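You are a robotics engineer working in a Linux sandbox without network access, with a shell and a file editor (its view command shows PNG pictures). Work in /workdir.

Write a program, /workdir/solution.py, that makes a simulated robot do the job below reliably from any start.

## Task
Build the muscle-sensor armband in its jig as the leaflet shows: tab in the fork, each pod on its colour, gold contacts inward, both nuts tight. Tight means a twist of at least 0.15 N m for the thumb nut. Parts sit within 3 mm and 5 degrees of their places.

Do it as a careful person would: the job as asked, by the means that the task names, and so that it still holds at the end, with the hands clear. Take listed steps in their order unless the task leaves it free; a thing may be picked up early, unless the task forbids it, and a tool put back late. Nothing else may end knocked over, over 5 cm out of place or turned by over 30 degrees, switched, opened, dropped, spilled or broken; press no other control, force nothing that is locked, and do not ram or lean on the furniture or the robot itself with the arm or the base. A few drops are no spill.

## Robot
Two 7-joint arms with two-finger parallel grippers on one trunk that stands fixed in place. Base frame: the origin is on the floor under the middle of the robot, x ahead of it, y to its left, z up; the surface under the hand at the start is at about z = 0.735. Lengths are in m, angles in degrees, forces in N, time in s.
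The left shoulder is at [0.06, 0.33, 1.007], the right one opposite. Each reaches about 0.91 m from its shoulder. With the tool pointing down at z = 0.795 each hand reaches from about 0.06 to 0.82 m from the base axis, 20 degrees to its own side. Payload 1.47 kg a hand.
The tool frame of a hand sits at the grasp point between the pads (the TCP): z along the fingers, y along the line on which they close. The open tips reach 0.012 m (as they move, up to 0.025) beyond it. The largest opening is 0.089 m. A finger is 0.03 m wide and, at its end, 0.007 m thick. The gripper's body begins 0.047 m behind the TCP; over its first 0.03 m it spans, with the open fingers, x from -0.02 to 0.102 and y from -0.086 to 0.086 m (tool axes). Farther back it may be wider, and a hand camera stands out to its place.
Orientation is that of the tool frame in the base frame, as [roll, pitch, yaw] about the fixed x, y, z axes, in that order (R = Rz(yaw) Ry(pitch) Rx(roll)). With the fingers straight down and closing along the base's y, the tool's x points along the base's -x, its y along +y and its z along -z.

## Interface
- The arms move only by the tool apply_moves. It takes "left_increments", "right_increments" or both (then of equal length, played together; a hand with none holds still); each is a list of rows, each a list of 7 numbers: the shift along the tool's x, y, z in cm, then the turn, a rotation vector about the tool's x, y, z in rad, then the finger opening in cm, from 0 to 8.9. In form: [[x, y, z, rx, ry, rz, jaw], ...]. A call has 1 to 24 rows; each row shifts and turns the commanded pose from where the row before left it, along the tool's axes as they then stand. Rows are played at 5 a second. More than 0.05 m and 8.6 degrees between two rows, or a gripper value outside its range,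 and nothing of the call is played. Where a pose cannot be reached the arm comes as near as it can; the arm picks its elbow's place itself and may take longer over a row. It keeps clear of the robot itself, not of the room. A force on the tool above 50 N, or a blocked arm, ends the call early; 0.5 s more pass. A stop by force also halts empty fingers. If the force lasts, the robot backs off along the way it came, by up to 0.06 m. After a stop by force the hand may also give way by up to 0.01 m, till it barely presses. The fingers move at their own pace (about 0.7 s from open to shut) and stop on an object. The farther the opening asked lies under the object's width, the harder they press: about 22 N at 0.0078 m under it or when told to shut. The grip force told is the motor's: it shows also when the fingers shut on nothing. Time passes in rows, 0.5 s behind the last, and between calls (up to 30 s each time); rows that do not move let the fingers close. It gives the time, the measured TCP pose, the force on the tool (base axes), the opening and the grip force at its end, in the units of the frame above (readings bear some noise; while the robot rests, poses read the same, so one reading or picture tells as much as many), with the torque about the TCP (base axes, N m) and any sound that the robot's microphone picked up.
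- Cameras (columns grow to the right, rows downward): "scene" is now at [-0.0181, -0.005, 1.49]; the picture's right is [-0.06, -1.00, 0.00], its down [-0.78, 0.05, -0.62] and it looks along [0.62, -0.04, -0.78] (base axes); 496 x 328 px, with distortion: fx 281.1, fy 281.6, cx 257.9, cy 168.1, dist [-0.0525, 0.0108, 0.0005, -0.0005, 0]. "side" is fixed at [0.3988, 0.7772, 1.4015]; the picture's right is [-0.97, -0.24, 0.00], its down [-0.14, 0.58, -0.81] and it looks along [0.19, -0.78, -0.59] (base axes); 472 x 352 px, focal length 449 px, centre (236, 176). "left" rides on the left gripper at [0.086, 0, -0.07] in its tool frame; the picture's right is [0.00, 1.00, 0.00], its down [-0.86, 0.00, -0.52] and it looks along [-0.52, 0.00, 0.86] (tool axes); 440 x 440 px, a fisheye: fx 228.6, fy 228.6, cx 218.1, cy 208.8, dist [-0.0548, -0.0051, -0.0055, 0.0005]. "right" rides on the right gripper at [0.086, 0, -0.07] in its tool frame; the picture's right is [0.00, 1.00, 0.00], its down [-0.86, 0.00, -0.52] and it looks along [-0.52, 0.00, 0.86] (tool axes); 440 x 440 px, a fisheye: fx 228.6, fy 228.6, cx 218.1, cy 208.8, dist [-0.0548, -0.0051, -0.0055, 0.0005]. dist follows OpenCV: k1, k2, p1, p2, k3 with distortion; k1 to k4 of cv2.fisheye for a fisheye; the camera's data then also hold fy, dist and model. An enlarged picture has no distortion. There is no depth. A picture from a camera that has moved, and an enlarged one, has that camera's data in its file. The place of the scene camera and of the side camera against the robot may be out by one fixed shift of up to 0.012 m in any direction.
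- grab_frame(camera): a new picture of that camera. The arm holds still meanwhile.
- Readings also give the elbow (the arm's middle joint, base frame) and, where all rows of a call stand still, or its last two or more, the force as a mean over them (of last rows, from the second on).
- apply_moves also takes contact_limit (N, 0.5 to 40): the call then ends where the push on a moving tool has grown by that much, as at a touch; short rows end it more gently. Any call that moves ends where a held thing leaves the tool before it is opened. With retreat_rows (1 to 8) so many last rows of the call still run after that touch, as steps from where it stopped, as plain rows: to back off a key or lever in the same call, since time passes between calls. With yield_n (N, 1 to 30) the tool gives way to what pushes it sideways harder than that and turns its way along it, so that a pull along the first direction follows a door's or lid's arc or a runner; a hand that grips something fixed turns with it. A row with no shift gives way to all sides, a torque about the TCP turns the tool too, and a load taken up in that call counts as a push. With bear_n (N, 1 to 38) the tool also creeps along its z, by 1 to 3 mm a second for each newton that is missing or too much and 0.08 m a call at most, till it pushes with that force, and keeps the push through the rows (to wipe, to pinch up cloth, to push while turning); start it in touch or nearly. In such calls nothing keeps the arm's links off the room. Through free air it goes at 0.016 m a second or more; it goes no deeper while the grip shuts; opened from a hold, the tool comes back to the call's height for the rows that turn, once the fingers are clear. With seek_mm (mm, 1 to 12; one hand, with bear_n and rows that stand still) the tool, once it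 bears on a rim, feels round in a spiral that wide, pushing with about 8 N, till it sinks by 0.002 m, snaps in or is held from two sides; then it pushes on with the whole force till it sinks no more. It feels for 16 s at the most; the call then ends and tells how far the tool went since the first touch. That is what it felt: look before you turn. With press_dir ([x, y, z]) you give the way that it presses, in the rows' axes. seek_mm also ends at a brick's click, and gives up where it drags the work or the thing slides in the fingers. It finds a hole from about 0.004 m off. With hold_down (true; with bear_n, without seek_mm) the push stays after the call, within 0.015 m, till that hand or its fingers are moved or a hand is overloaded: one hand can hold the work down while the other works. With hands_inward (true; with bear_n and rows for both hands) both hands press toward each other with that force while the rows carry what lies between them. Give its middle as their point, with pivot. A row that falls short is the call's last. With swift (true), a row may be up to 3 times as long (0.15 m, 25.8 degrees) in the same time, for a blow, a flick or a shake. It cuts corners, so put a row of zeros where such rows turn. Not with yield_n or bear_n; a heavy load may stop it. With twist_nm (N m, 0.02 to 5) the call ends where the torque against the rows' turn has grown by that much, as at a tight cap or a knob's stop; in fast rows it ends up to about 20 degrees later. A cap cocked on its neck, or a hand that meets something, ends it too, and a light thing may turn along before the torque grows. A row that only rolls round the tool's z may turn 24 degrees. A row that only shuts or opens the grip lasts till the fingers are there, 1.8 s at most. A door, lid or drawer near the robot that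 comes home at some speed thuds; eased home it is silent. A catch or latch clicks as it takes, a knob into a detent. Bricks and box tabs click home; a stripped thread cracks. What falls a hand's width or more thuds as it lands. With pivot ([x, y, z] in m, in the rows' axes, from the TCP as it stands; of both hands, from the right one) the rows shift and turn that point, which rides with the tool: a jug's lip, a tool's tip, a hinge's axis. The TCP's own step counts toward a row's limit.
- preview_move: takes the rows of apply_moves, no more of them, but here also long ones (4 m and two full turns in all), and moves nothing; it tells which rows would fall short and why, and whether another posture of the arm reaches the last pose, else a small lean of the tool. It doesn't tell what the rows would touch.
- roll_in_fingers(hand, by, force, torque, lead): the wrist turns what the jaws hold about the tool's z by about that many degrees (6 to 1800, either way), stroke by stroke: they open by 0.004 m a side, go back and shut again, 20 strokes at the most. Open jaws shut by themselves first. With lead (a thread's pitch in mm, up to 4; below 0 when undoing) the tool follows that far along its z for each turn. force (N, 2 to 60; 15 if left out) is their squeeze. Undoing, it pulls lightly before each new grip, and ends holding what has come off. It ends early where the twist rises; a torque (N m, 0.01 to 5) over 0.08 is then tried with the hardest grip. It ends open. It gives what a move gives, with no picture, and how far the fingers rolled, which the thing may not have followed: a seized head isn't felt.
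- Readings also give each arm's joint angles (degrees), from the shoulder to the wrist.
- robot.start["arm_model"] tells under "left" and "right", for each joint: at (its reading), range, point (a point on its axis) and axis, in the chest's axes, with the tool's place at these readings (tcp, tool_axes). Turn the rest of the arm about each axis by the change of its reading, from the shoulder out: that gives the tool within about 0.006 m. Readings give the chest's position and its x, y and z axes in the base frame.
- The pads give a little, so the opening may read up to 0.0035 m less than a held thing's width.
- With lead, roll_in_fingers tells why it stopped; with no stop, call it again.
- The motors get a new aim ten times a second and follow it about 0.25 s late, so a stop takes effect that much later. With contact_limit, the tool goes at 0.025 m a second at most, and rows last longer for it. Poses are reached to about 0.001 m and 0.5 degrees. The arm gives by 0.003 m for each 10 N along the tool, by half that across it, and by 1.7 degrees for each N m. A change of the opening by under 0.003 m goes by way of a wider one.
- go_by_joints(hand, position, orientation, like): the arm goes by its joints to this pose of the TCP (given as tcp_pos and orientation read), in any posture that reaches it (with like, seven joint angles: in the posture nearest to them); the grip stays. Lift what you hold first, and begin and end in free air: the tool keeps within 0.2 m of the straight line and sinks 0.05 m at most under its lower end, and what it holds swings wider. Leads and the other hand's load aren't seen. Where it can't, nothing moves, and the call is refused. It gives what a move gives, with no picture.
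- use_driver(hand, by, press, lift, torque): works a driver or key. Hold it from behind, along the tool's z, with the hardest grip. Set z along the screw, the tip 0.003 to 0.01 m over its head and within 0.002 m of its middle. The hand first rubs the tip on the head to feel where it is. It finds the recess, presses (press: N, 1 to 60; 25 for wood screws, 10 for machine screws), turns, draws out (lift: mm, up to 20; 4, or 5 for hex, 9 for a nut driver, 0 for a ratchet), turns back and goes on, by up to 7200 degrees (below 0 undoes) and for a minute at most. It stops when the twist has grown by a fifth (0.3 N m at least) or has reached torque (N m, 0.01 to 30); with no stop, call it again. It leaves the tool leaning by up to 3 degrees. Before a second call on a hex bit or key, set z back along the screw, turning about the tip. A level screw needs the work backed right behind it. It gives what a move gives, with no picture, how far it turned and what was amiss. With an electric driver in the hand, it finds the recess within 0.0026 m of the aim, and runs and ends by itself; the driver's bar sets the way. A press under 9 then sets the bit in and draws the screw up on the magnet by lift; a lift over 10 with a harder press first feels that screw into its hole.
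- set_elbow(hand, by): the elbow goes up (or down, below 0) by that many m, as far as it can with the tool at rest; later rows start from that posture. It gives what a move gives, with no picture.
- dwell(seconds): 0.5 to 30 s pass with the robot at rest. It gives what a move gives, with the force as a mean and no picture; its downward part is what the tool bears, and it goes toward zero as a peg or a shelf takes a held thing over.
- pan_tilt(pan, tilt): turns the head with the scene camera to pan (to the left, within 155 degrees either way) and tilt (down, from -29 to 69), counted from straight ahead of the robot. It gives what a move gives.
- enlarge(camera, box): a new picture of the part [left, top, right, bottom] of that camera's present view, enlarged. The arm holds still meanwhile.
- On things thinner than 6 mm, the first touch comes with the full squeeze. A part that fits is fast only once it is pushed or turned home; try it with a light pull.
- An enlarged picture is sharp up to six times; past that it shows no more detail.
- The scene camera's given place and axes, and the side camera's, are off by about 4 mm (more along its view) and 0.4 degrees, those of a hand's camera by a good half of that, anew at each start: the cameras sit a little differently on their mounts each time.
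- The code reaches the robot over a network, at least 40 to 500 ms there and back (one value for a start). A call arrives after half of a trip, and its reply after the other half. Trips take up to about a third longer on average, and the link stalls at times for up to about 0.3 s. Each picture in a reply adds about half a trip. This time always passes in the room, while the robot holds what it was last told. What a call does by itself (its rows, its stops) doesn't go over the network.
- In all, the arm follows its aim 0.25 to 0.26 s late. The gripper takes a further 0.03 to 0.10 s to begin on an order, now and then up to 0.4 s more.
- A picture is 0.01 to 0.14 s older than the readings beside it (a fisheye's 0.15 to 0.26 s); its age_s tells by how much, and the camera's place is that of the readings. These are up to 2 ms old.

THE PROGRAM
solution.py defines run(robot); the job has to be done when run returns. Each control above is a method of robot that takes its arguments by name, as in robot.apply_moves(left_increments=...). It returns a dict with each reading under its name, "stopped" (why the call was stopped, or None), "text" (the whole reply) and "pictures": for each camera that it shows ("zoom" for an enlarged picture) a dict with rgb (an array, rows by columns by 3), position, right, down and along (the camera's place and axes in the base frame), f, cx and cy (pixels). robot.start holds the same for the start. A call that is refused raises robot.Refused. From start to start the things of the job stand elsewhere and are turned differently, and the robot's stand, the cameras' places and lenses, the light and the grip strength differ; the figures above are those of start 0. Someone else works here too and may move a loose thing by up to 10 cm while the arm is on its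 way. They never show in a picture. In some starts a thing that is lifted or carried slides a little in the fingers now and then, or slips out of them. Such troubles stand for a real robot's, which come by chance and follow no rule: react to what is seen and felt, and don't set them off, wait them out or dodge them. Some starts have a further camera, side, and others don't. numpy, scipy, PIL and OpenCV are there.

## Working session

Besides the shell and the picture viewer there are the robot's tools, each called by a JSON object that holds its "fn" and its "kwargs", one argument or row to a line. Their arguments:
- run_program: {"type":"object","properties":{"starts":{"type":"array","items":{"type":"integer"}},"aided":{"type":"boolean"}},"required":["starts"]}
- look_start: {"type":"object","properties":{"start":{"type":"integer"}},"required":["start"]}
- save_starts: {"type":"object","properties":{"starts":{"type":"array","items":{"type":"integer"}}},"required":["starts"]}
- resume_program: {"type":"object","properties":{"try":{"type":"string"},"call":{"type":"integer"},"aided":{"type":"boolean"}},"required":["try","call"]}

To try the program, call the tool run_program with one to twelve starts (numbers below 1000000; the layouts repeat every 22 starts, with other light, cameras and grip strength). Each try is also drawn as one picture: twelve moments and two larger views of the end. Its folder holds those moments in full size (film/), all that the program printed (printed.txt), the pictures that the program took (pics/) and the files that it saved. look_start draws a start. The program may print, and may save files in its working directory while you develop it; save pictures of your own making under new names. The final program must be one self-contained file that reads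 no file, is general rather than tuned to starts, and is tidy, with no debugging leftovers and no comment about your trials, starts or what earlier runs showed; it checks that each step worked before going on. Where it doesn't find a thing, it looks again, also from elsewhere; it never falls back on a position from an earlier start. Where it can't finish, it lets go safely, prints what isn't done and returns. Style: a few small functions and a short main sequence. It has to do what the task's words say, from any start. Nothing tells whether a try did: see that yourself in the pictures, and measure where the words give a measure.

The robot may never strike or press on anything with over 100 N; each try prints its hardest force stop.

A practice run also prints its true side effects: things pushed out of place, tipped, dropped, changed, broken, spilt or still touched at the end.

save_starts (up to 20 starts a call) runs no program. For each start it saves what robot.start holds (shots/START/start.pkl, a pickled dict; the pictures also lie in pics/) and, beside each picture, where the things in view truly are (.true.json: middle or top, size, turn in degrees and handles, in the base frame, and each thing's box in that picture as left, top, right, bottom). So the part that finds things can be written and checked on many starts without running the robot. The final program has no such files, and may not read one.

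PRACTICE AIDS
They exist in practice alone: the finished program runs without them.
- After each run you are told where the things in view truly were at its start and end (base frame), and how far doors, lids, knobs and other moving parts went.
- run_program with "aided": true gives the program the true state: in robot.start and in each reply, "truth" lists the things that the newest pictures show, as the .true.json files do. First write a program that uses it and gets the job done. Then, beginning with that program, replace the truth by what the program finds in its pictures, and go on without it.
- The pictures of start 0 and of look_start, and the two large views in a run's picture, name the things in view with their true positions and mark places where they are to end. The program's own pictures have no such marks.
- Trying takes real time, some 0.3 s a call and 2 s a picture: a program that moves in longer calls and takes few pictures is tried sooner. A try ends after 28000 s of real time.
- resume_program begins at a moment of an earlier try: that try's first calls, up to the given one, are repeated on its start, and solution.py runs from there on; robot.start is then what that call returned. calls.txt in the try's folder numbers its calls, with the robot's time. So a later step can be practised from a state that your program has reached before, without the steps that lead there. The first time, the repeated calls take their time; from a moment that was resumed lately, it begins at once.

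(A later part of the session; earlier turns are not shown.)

View /workdir/v/m1.jpg

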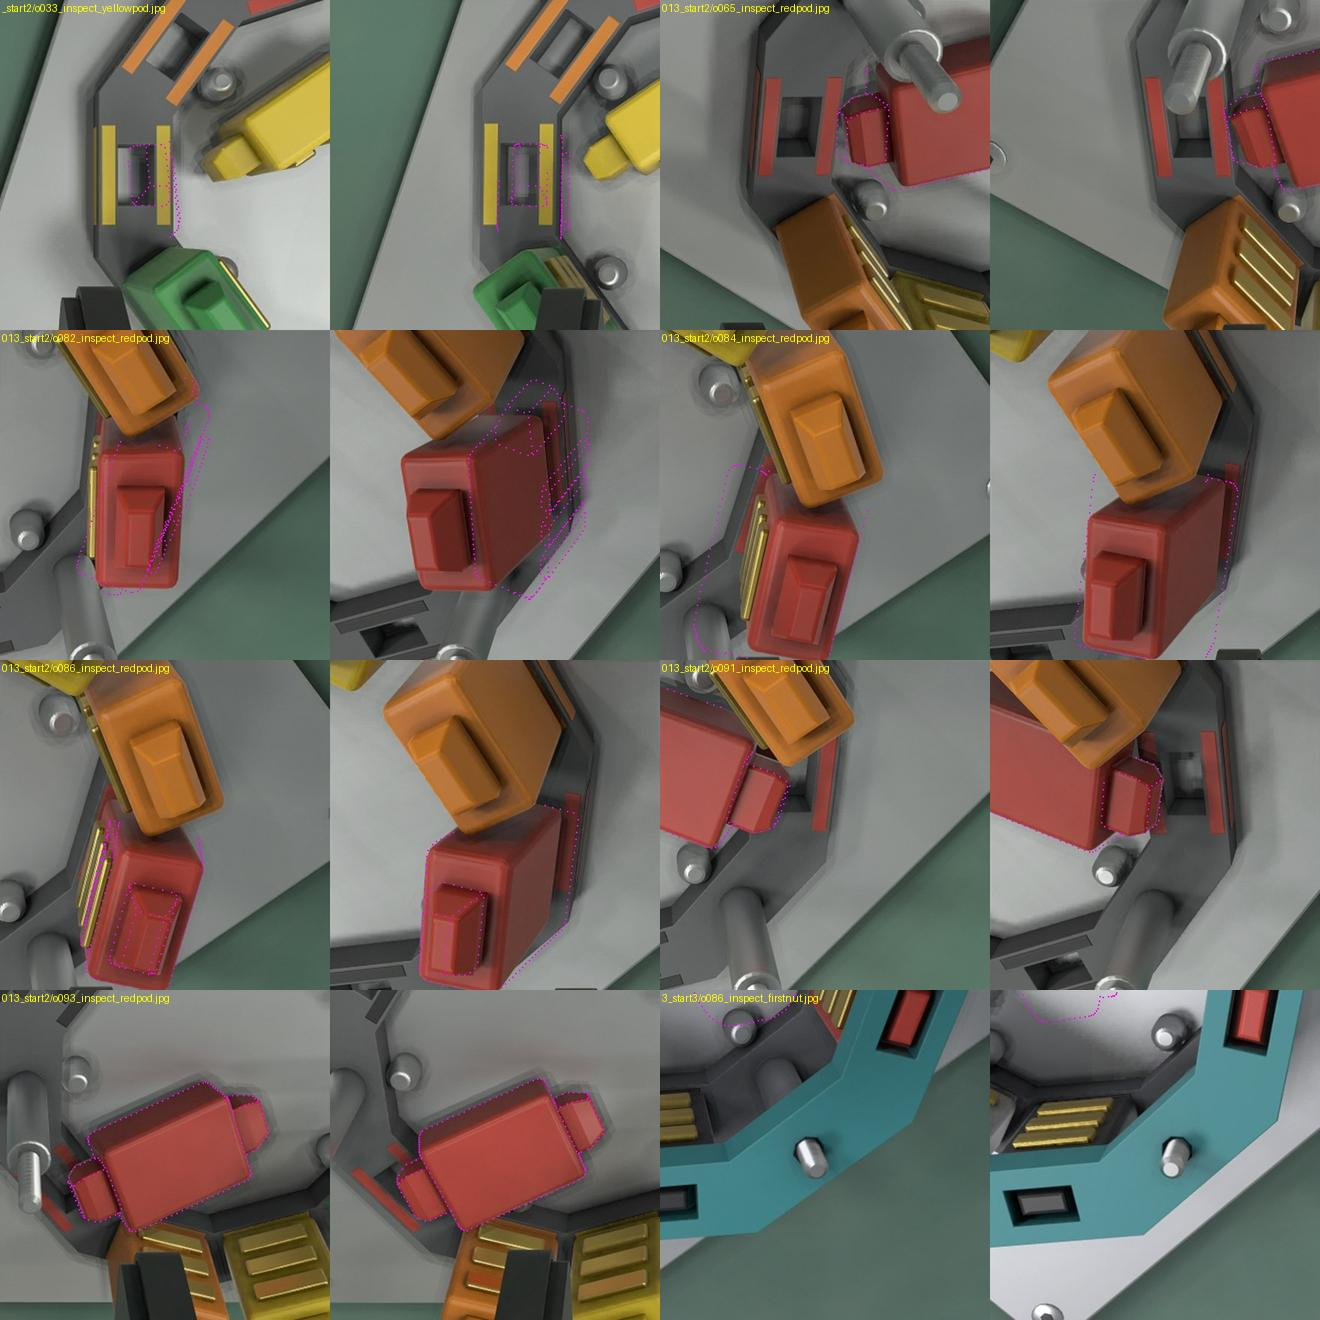

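```bash
cd /workdir && cat build.sh && wc -l src/* && cat src/a_geometry.py src/b_vision.py
```

```text
#!/bin/bash
# build.sh [dev [extra.py]]
cd /workdir; cat src/*.py > solution.py
if [ "$1" = dev ]; then cat dev/hook.py >> solution.py; [ -n "$2" ] && cat $2 >> solution.py; fi
python3 -m pyflakes solution.py 2>/dev/null | grep -v "redefinition of unused '_'"; python3 -m py_compile solution.py; wc -l solution.py
  242 src/a_geometry.py
  229 src/b_vision.py
  199 src/c_robot.py
  264 src/d_cell.py
  272 src/e_task.py
 1206 total
"""Builds the muscle-sensor armband in its jig.

The parts are found by fitting their shapes to camera pictures. Each is then picked, measured in
the fingers, set in its place and looked at again. Poses are 4 x 4 matrices in the base frame.
"""
import itertools
from collections import namedtuple

import cv2
import numpy as np
from numpy.lib.stride_tricks import sliding_window_view
from scipy.spatial import cKDTree
from scipy.spatial.transform import Rotation

X, Y, Z = np.eye(3)
DOWN = np.diag([-1.0, 1, -1])
TABLE = 0.735
PLATE = 0.008
# The pods in the leaflet's order, each with the angle of its slot in the ring.
SLOTS = dict(green=144, yellow=108, orange=72, red=36, black=324, white=288, purple=252, blue=216)
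PITCH_CIRCLE = 53
# log(red / green), log(blue / green) and log(brightness), each less the table's: in shade and in sheen.
COLOURS = dict(
    table=[(0, 0, -0.4), (0.03, 0, 0.15)], green=[(-0.45, -0.45, -0.35), (-0.17, -0.27, 0.15)],
    yellow=[(0.42, -1.15, 0.1), (0.38, -0.6, 0.55)], orange=[(0.85, -0.82, -0.05), (0.68, -0.38, 0.4)],
    red=[(1.25, -0.03, -0.3), (0.93, 0.05, 0.15)], black=[(0.21, 0.11, -1.1), (0.25, 0.12, -0.45)],
    white=[(0.27, 0.07, 0.35), (0.28, 0.08, 0.85)], purple=[(0.62, 0.78, -0.2), (0.52, 0.58, 0.25)],
    blue=[(-0.3, 0.6, -0.25), (-0.08, 0.48, 0.15)], teal=[(-0.6, 0.14, -0.6), (-0.45, 0.13, 0.15)],
    gold=[(0.35, -0.35, -0.45), (0.42, -0.45, 0.1)], steel=[(0.27, 0.11, 0.05), (0.27, 0.11, 0.45)],
    slate=[(0.22, 0.12, -0.6), (0.26, 0.14, 0.07)])


# ---------------------------------------------------------------- poses

def unit(v):
    return v / (np.linalg.norm(v, axis=-1, keepdims=True) + 1e-12)


def turn(vector):
    return cv2.Rodrigues(np.asarray(vector, float))[0]


def about(axis, degrees):
    return turn(axis * np.radians(degrees))


def rotvec(R):
    return Rotation.from_matrix(R).as_rotvec()


def angle(a, b):
    return np.degrees(np.arccos(np.clip(unit(a) @ unit(b), -1, 1)))


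def pose(p=(0, 0, 0), R=np.eye(3)):
    T = np.eye(4)
    T[:3, :3], T[:3, 3] = R, p
    return T


def carry(T, points):
    return points @ T[:3, :3].T + T[:3, 3]


def turned(T, R, pivot):
    return pose(pivot - R @ pivot, R) @ T


inv = np.linalg.inv


# ---------------------------------------------------------------- shapes (given in mm, kept in m)

def rect(width, depth, z, x=0, y=0, radius=0):
    corners = np.array([[1, -1, 0], [1, 1, 0], [-1, 1, 0], [-1, -1, 0]])
    points = corners * [width / 2 - radius, depth / 2 - radius, 0] + [x, y, z]
    if radius:
        a = np.radians(np.arange(16) // 4 * 90 + np.arange(16) % 4 * 30 - 90)
        points = np.repeat(points, 4, 0) + radius * np.c_[np.cos(a), np.sin(a), 0 * a]
    return points


def disc(radius, z, x=0, y=0, sides=20):
    a = (np.arange(sides) + 0.5) * 2 * np.pi / sides
    return np.c_[x + radius * np.cos(a), y + radius * np.sin(a), z + 0 * a]


def hidden(points, eye, solids):
    """Which points one of the convex solids (rows of plane normal and offset) hides from the eye."""
    out = np.zeros(len(points), bool)
    for planes in solids:
        a = points @ planes[:, :3].T - planes[:, 3] + 1e-4
        b = eye @ planes[:, :3].T - planes[:, 3] + 1e-4
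        t = a / np.where(a == b, 1e-12, a - b)
        out |= np.where(a > b, t, 0).max(1) < np.where(a > b, 1, t).min(1)
    return out


def placed(solids, T):
    return [np.c_[s[:, :3] @ T[:3, :3].T, s[:, 3] + s[:, :3] @ T[:3, :3].T @ T[:3, 3]] for s in solids]


class Shape:
    """Points along a thing's edges, coloured spots on its faces, and the solids that it fills."""

    def __init__(self, colour, pitch=1.5):
        self.colour, self.pitch = colour, pitch
        self.edges, self.spots, self.solids = [], [], []

    def edge(self, a, b, normal, other):
        n = max(1, round(np.linalg.norm(b - a) / self.pitch))
        for t in (np.arange(n) + 0.5) / n:
            self.edges.append(np.r_[(a + t * (b - a)) / 1000, (b - a) / n / 1000, normal, other])

    def paint(self, quad, colour, normal=Z):
        a, b, c, d = quad
        m, n = (round(np.linalg.norm(side) / self.pitch / 2.5 + 0.2) for side in (b - a, d - a))
        for s, t in itertools.product((np.arange(m) + 0.5) / max(m, 1), (np.arange(n) + 0.5) / max(n, 1)):
            p = (1 - t) * (a + s * (b - a)) + t * (d + s * (c - d))
            self.spots.append(np.r_[p / 1000, normal, list(COLOURS).index(colour)])

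    def mark(self, outline, colour=None):
        for a, b in zip(outline, np.roll(outline, -1, 0)):
            self.edge(a, b, Z, Z)
        if colour:
            self.paint(outline, colour)

    def loft(self, levels, colour=None, edges=True, solid=True):
        """A body through outlines at rising heights; clockwise outlines make a hole."""
        V = np.array(levels, float)
        W = np.roll(V, -1, 1)
        N = unit(np.cross(W[:-1] - V[:-1] + W[1:] - V[1:], V[1:] - V[:-1]))
        M = np.concatenate([0 * N[:1] - Z, N, 0 * N[:1] + Z])
        for i, k in np.ndindex(V.shape[:2]) if edges else ():
            self.edge(V[i, k], W[i, k], M[i, k], M[i + 1, k])
            if i < len(N):
                self.edge(V[i, k], V[i + 1, k], N[i, k - 1], N[i, k])
                if colour:
                    self.paint([V[i, k], W[i, k], W[i + 1, k], V[i + 1, k]], colour, N[i, k])
        if solid:
            normals = np.r_[N.reshape(-1, 3), [-Z, Z]]
            anchors = np.r_[V[:-1].reshape(-1, 3), V[[0, -1], 0]] / 1000
            self.solids.append(np.c_[normals, (normals * anchors).sum(1)])

    def finish(self):
        self.edges, self.spots = np.array(self.edges), np.array(self.spots)
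        self.cloud = np.r_[self.edges[:, :3], self.spots[:, :3]]
        self.middle = np.array([0, 0, self.cloud[:, 2].max() / 2])
        self.radius = np.linalg.norm(self.cloud - self.middle, axis=1).max()
        return self

    def seen(self, eye):
        """The edge points and the spots that show from the eye; edges inside the outline count less."""
        E, S = self.edges, self.spots
        a, b = (((eye - E[:, :3]) * E[:, k:k + 3]).sum(1) > 0 for k in (6, 9))
        bend = (E[:, 6:9] * E[:, 9:12]).sum(1)
        E = E[(a != b) | (a & b & ((bend < 0.6) | (bend > 0.9999)))]
        E[hidden(E[:, :3], self.middle + 9 * (self.middle - eye), self.solids), 3:6] *= 0.45
        S = S[(unit(eye - S[:, :3]) * S[:, 3:6]).sum(1) > 0.2]
        return [rows[~hidden(rows[:, :3], eye, self.solids)] for rows in (E, S)]


def pod_shape(colour):
    """A sensor pod standing on its foot tenon, the gold contacts toward -y."""
    s, r = Shape(colour), 1.9
    rounding = [(r * np.sin(a) + 0.01, r - r * np.cos(a)) for a in np.radians([0, 30, 60, 90])]
    levels = [(c, 9.3 + h) for c, h in rounding] + [(c, 45.3 - h) for c, h in rounding[::-1]]
    s.loft([rect(26 - 2 * (r - c), 15 - 2 * (r - c), z, radius=c) for c, z in levels], colour, solid=False)
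    s.loft([rect(24.8, 13.8, z) for z in (9.9, 44.7)], edges=False)
    s.paint(rect(22, 11, 45.3), colour)
    s.loft([rect(10.4, 4.6, 0), rect(13.8, 8, 2.6), rect(13.8, 8, 9.8)], colour)
    s.loft([rect(13.8, 8, 45.3), rect(13.8, 8, 49), rect(10.4, 4.6, 54)], colour)
    for z in (17.3, 27.3, 37.3):
        s.loft([rect(18, 1.8, z + h, y=-8.4) for h in (-2.9, 2.9)], 'gold')
    return s.finish()


def band_shape(colour):
    """The ten-sided band that both rings are made of."""
    s = Shape(colour, 2)
    outer, inner = ([disc(r / np.cos(np.pi / 10), z, sides=10) for z in (0, 10)] for r in (62, 44))
    s.loft(outer, solid=False)
    s.loft([level[::-1] for level in inner], colour, solid=False)
    for k in range(10):
        s.loft([[o[k - 1], o[k], i[k], i[k - 1]] for o, i in zip(outer, inner)], edges=False)
        s.paint(rect(16, 6, 10, x=56) @ about(Z, 36 * k + 18).T, colour)
    for a in SLOTS.values():
        s.mark(rect(8.5, 14.6, 10, x=PITCH_CIRCLE) @ about(Z, a).T)
    return s


def pod_ring_shape():
    """The pod ring with its studs along x and its tab toward -y."""
    s = band_shape('slate')
    for (colour, a), x in itertools.product(SLOTS.items(), (46.15, 59.35)):
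        s.mark(rect(4.1, 24, 10.2, x=x) @ about(Z, a).T, colour)
    s.loft([rect(16, 17, z, y=-72.5) for z in (0, 10)])
    for x in (-PITCH_CIRCLE, PITCH_CIRCLE):
        s.loft([disc(5, z, x, sides=12) for z in (10, 46.5)])
        s.loft([disc(r, z, x, sides=10) for r, z in ((2.45, 46.5), (2.45, 64.5), (1.45, 65.5))])
    return s.finish()


def top_ring_shape():
    s = band_shape('teal')
    for x in (-PITCH_CIRCLE, PITCH_CIRCLE):
        s.mark(disc(3.1, 10, x, sides=12))
    return s.finish()


def nut_shape():
    s = Shape('white', 1)
    s.loft([disc(8, 0), disc(8, 5)])
    s.loft([disc(10.9, 5), disc(10.9, 13.4), disc(10.3, 14)], 'white')
    s.mark(disc(2.7, 14))
    for a in range(0, 360, 60):
        s.paint(rect(4, 4, 14, x=7) @ about(Z, a).T, 'white')
    return s.finish()


def jig_shape():
    """The jig's plate with its pins, its fork toward -y and its label, and the two racks beside it."""
    s = Shape('steel', 3)
    s.loft([rect(169, 179.2, z, y=-10) for z in (0, 8)])
    s.paint(rect(160, 160, 8, y=-4), 'steel')
    s.mark(rect(76, 10, 8.2, y=-91.2), 'white')
    for a in range(0, 360, 72):
        x, y, _ = about(Z, a) @ X * 39.6
        s.loft([disc(4, 8, x, y, 12), disc(4, 15.1, x, y, 12), disc(1.85, 18, x, y, 12)])
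    for side in (-1, 1):
        s.loft([rect(7.75 - c, 11.7 - c, z, 12.35 * side, -73.5) for c, z in ((0, 8), (0, 14.9), (2.4, 18.3))])
        s.loft([rect(219, 44.2, z, 225 * side, 85) for z in (0, 8)])
        s.loft([rect(179.5, 22, z, 225 * side, 85) for z in (8, 18.3)])
        s.paint(rect(176, 20, 18.3, 225 * side, 85), 'white')
    return s.finish()


def leaflet_shape():
    """The leaflet's board, leaning back toward +y from its foot."""
    s = Shape('white', 4)
    s.loft([rect(418, 4, 0, y=2), rect(418, 4, 265, y=145)], 'white')
    return s.finish()


# ---------------------------------------------------------------- seeing

def sample(image, uv):
    uv = uv.astype('f4')
    return cv2.remap(image, uv[..., 0], uv[..., 1], cv2.INTER_LINEAR, borderMode=cv2.BORDER_REPLICATE)


def tints(rgb):
    rgb = rgb.astype('f4') + 10
    return np.log(np.stack([rgb[..., 0] / rgb[..., 1], rgb[..., 2] / rgb[..., 1], rgb.mean(-1)], -1))


def likeness(tint):
    """How well each pixel fits each of the COLOURS: 1 for the one that it fits best."""
    weights = np.float32([6, 6, 2.5])
    known, tint = np.float32(list(COLOURS.values())) * weights, tint * weights
    cost = np.minimum(*((known[:, k] ** 2).sum(1) - 2 * tint @ known[:, k].T for k in (0, 1)))
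    return np.exp((cost.min(-1, keepdims=True) - cost) / 2)


class View:
    """A picture without distortion; its camera's mount corrects the pose that the robot told."""

    def __init__(self, camera, told, f, centre, rgb, hands=(), table=None):
        self.camera, self.told, self.f, self.centre, self.rgb = camera, told, f, np.array(centre), rgb
        self.hands, self.tone = hands, np.sqrt(rgb.astype('f4') + 8)
        if table is None:
            tint = tints(rgb[::4, ::4]).reshape(-1, 3)
            near = tint[np.abs(tint[:, :2] - [-0.25, -0.13]).max(1) < 0.15]
            table = np.median(near, 0) if len(near) > len(tint) / 10 else [-0.25, -0.13, np.median(tint[:, 2]) - 0.2]
        self.table = np.float32(table)

    @property
    def pose(self):
        return self.told @ self.camera.mount

    def project(self, points):
        d = carry(inv(self.pose), points)
        return self.centre + self.f * d[..., :2] / np.maximum(d[..., 2:], 1e-3)

    def scale(self, point):
        """Pixels to the metre at this point."""
        return self.f / carry(inv(self.pose), point)[2]

    def holds(self, uv, border=2):
        return ((uv > border) & (uv < np.array(self.rgb.shape[1::-1]) - 1 - border)).all(-1)

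    def crop(self, point, radius, scale):
        k, half = min(1, scale / self.scale(point)), int(radius * min(scale, self.scale(point))) + 4
        shift = half - k * self.project(point)
        size = int(2 * half / k) + 9
        corner = np.round(self.project(point)) - size // 2
        rgb = cv2.getRectSubPix(self.rgb, (size | 1, size | 1), tuple(corner + size // 2))
        rgb = cv2.GaussianBlur(rgb, (0, 0), 0.45 / k) if k < 0.8 else rgb
        rgb = cv2.warpAffine(rgb, np.c_[k * np.eye(2), shift + k * corner], (2 * half + 1, 2 * half + 1))
        return View(self.camera, self.told, k * self.f, k * self.centre + shift, rgb, self.hands, self.table)

    def colours(self, uv):
        return likeness(tints(sample(self.rgb, uv)) - self.table)

    def outline(self, shape, T, blockers=()):
        """What should show of a shape: edge points with their pixel places, normals and lengths
        (mm), and spots with their pixel places, colours and weights."""
        eye, blockers = self.pose[:3, 3], [*blockers, *self.hands]
        E, S = shape.seen(carry(inv(T), eye))
        P, Q = carry(T, E[:, :3]), carry(T, S[:, :3])
        uv, st = self.project(P), self.project(Q)
        along = self.project(P + E[:, 3:6] @ T[:3, :3].T) - uv
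        length = np.linalg.norm(along, axis=1) * 1000 / self.scale(T[:3, 3])
        area = shape.pitch ** 2 * (unit(eye - Q) * (S[:, 3:6] @ T[:3, :3].T)).sum(1)
        i, k = self.holds(uv) & ~hidden(P, eye, blockers), self.holds(st) & ~hidden(Q, eye, blockers)
        return (E[i, :3], uv[i], unit(along[i])[:, ::-1] * [1, -1], length[i]), (st[k], S[k, 6].astype(int), area[k])

    def nearest_edges(self, uv, normal, reach):
        """How far along each normal the picture has an edge, and how clear it is (0 to 1)."""
        blur, k = max(0.7, reach / 5), np.arange(-reach - 2, reach + 3)
        line, side = uv[:, None] + k[:, None] * normal[:, None], normal[:, None, ::-1] * [1, -1]
        tone = cv2.GaussianBlur(self.tone, (0, 0), blur)
        profile = sum(sample(tone, line + a * side) for a in (-blur, 0, blur)) / 3
        g = np.linalg.norm(profile[:, 2:] - profile[:, :-2], axis=2) * max(blur, 1.2)
        a, b, c, k = g[:, :-2], g[:, 1:-1], g[:, 2:], k[2:-2]
        peak = np.where((b >= a) & (b > c), b, 0)
        best = np.arange(len(uv)), (np.sqrt(peak) * np.exp(-(k / reach) ** 2)).argmax(1)
        fine = np.clip(0.5 * (a - c)[best] / np.minimum((a - 2 * b + c)[best], -1e-6), -1, 1)
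        return k[best[1]] + fine, np.clip(peak[best] / 0.5, 0, 1)


def slide(view, shape, guesses, radius):
    """Slides each guessed pose over the picture to where edges and colours agree best. Yields how
    well they agree, and the ray from the camera to the shape's middle."""
    middle = carry(guesses[0], shape.middle)
    view = view.crop(middle, 1.5 * shape.radius + radius, np.clip(34 / shape.radius, 700, 2000))
    tone, n = cv2.GaussianBlur(view.tone, (0, 0), 0.7), int(radius * view.scale(middle)) + 1
    gv, gu = np.gradient(tone, axis=(0, 1))
    edges = np.array([np.linalg.norm(gu * np.cos(a) + gv * np.sin(a), axis=2) for a in np.arange(8) * np.pi / 8])
    edges = np.clip((edges - 0.8 * np.roll(edges, 4, 0)) / 0.35, 0, 1)
    edges = [(e + cv2.dilate(e, np.ones((3, 3)))) / 2 for e in edges]
    maps = np.r_[edges, likeness(tints(view.rgb) - view.table).transpose(2, 0, 1)].astype('f4') - 0.4
    windows = sliding_window_view(np.pad(maps, ((0, 0), (n, n), (n, n))), (2 * n + 1, 2 * n + 1), (1, 2))
    for T in guesses:
        (_, uv, normal, length), (st, colour, area) = view.outline(shape, T)
        way = np.round(np.arctan2(normal[:, 1], normal[:, 0]) * 8 / np.pi).astype(int) % 8
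        u, v = np.round(np.r_[uv, st]).astype(int).T
        merit = np.tensordot(np.float32(np.r_[length, area]), windows[np.r_[way, 8 + colour], v, u], 1)
        pixel = view.project(carry(T, shape.middle)) + np.unravel_index(merit.argmax(), merit.shape)[::-1] - n
        yield merit.max(), unit(view.pose[:3, :3] @ np.r_[pixel - view.centre, view.f])


def meeting_point(eyes, rays, near):
    """Where rays meet; one ray alone meets the level of the given point."""
    across = [np.eye(3) - np.outer(ray, ray) for ray in rays] + [np.outer(Z, Z) / 500]
    return np.linalg.solve(sum(across), sum(A @ p for A, p in zip(across, [*eyes, near])))


def fit(views, shape, T, slack, blockers=(), mount_slack=(1e-9, 1e-9), reaches=(2.5, 1.5, 0.8, 0.5)):
    """Brings the shape's edges onto those of the pictures. slack tells how far the pose may be off:
    level (m), upward (m), tilt and turn (degrees). mount_slack lets the camera's mount move too."""
    slack = np.r_[slack[0], slack[:2], np.radians([slack[2], *slack[2:]]),
                  [mount_slack[0]] * 3, [np.radians(mount_slack[1])] * 3]
    moved, camera = np.zeros(12), views[0].camera
    for reach in reaches:
        middle, rows = carry(T, shape.middle), []
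        for view in views:
            (points, uv, normal, length), _ = view.outline(shape, T, blockers)
            if len(uv):
                scale, eye, P = view.scale(middle), view.pose, carry(T, points)
                pixels = max(2, round(reach * scale / 1000))
                off, clear = view.nearest_edges(uv, normal, pixels)
                d = carry(inv(eye), P)
                g = view.f * np.c_[normal, -(normal * d[:, :2]).sum(1) / d[:, 2]] / d[:, 2:]
                w = g @ eye[:3, :3].T
                rows.append(np.c_[w, np.cross(P - middle, w), -g, -np.cross(d, g), off,
                                  clear * length / 2, np.full(len(uv), pixels / 3)])
        if not rows:
            break
        rows, step = np.concatenate(rows), np.zeros(12)
        J, (off, weight, width) = rows[:, :12] * slack, rows[:, 12:].T
        for _ in range(6):
            w = weight / (1 + ((J @ step - off) / width) ** 2) ** 2
            step = np.linalg.solve(J.T @ (J * w[:, None]) + np.eye(12), J.T @ (w * off) - moved)
        moved += step
        step *= slack
        T = pose(step[:3]) @ turned(T, turn(step[3:6]), middle)
        camera.mount = camera.mount @ pose(step[6:9], turn(step[9:]))
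    return T


def judge(view, shape, T, blockers=()):
    """How well a pose explains the picture: a sum to compare poses by, and a grade from 0 to 1."""
    (_, uv, normal, length), (st, colour, area) = view.outline(shape, T, blockers)
    if len(uv) <= len(view.outline(shape, T)[0][1]) / 3 or not len(st):
        return -np.inf, 0
    width = max(1.2, view.scale(T[:3, 3]) * 0.0004)
    off, clear = view.nearest_edges(uv, normal, round(2 * width))
    edge = clear * np.exp(-(off / width) ** 2)
    tint = view.colours(st[None])[0, np.arange(len(st)), colour]
    own = area * (colour == list(COLOURS).index(shape.colour)) + 1e-9
    grade = np.average(edge, weights=length) * np.average(tint, weights=own) ** 0.5
    return length @ (edge - 0.5) + area @ (tint - 0.4), grade


def locate(views, shape, guesses, radius, slack, blockers=(), tries=4):
    """The pose near one of the guesses that explains the pictures best, with its merit and grade."""
    slid = zip(guesses, *(slide(view, shape, guesses, radius) for view in views))
    found = []
    for T, *hits in sorted(slid, key=lambda row: -sum(merit for merit, _ in row[1:]))[:tries]:
        middle = carry(T, shape.middle)
        T = pose(meeting_point([view.pose[:3, 3] for view in views], [ray for _, ray in hits], middle) - middle) @ T
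        T = fit(views, shape, T, slack, blockers)
        found.append((T, *np.mean([judge(view, shape, T, blockers) for view in views], 0)))
    return max(found, key=lambda row: row[1])


def stitch(camera, pictures, hands=()):
    """One view from enlarged pictures that a camera took from one place."""
    first = pictures[0]
    f, boxes = first['f'], []
    for p in pictures:
        boxes.append((np.array([[0, 0], p['rgb'].shape[1::-1]]) - [p['cx'], p['cy']]) * f / p['f'])
    low = np.min(boxes, (0, 1))
    size = np.round(np.max(boxes, (0, 1)) - low).astype(int)
    rgb, filled = np.zeros((*size[::-1], 3), 'f4'), np.zeros(size[::-1], bool)
    for p, box in zip(pictures, boxes):
        M = np.c_[np.eye(2) * f / p['f'], box[0] - low]
        tile = cv2.warpAffine(np.float32(p['rgb']) + 1, M, size, borderMode=cv2.BORDER_REPLICATE)
        inside = cv2.warpAffine(np.ones(p['rgb'].shape[:2], 'u1'), M, size, flags=cv2.INTER_NEAREST) > 0
        gain = np.median(rgb[inside & filled] / tile[inside & filled]) if (inside & filled).any() else 1
        rgb[~filled] = gain * tile[~filled]
        filled |= inside
    return View(camera, picture_pose(first), f, -low, rgb - 1, hands)


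def picture_pose(picture):
    axes = np.array([picture['right'], picture['down'], picture['along']]).T
    return pose(picture['position'], Rotation.from_matrix(axes).as_matrix())


def table_map(view, colour, height=0):
    """A grid over the table, and how much of the colour the view shows at each of its points."""
    grid = np.stack(np.meshgrid(np.arange(0.25, 1, 0.004), np.arange(-0.55, 0.7, 0.004), TABLE + height), -1)[:, :, 0]
    uv = view.project(grid)
    return grid, view.colours(uv)[..., list(COLOURS).index(colour)] * view.holds(uv)


def likely_places(view, shape):
    """The places where the shape's colour gathers in a patch or band of its size, best first."""
    grid, colour = table_map(view, shape.colour, shape.spots[:, 2].mean())
    own = shape.spots[shape.spots[:, 6] == list(COLOURS).index(shape.colour)]
    low, high = np.percentile(np.linalg.norm(own[:, :2], axis=1), (0, 90)) / 0.004
    r = np.hypot(*np.mgrid[-32:33, -32:33])
    inside, outside = (r > low - 2) & (r < high), (r > high + 2) & (r < high + 6) | (r < low - 4)
    heat = cv2.filter2D(colour, -1, inside / inside.sum() - 0.8 * outside / outside.sum())
    for _ in range(40):
        if heat.max() < 0.22:
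            return
        place = grid.reshape(-1, 3)[heat.argmax()]
        heat[np.abs(grid - place).max(2) < max(0.022, shape.radius / 2)] = 0
        yield place


def resting(shape, place, floor, rests, yaws):
    """The poses in which a shape may rest with its middle over a place."""
    poses = []
    for rest, yaw in itertools.product(rests, yaws):
        R = about(Z, yaw) @ rest
        poses.append(pose([*(place - R @ shape.middle)[:2], floor - (shape.cloud @ R[2]).min()], R))
    return poses
```

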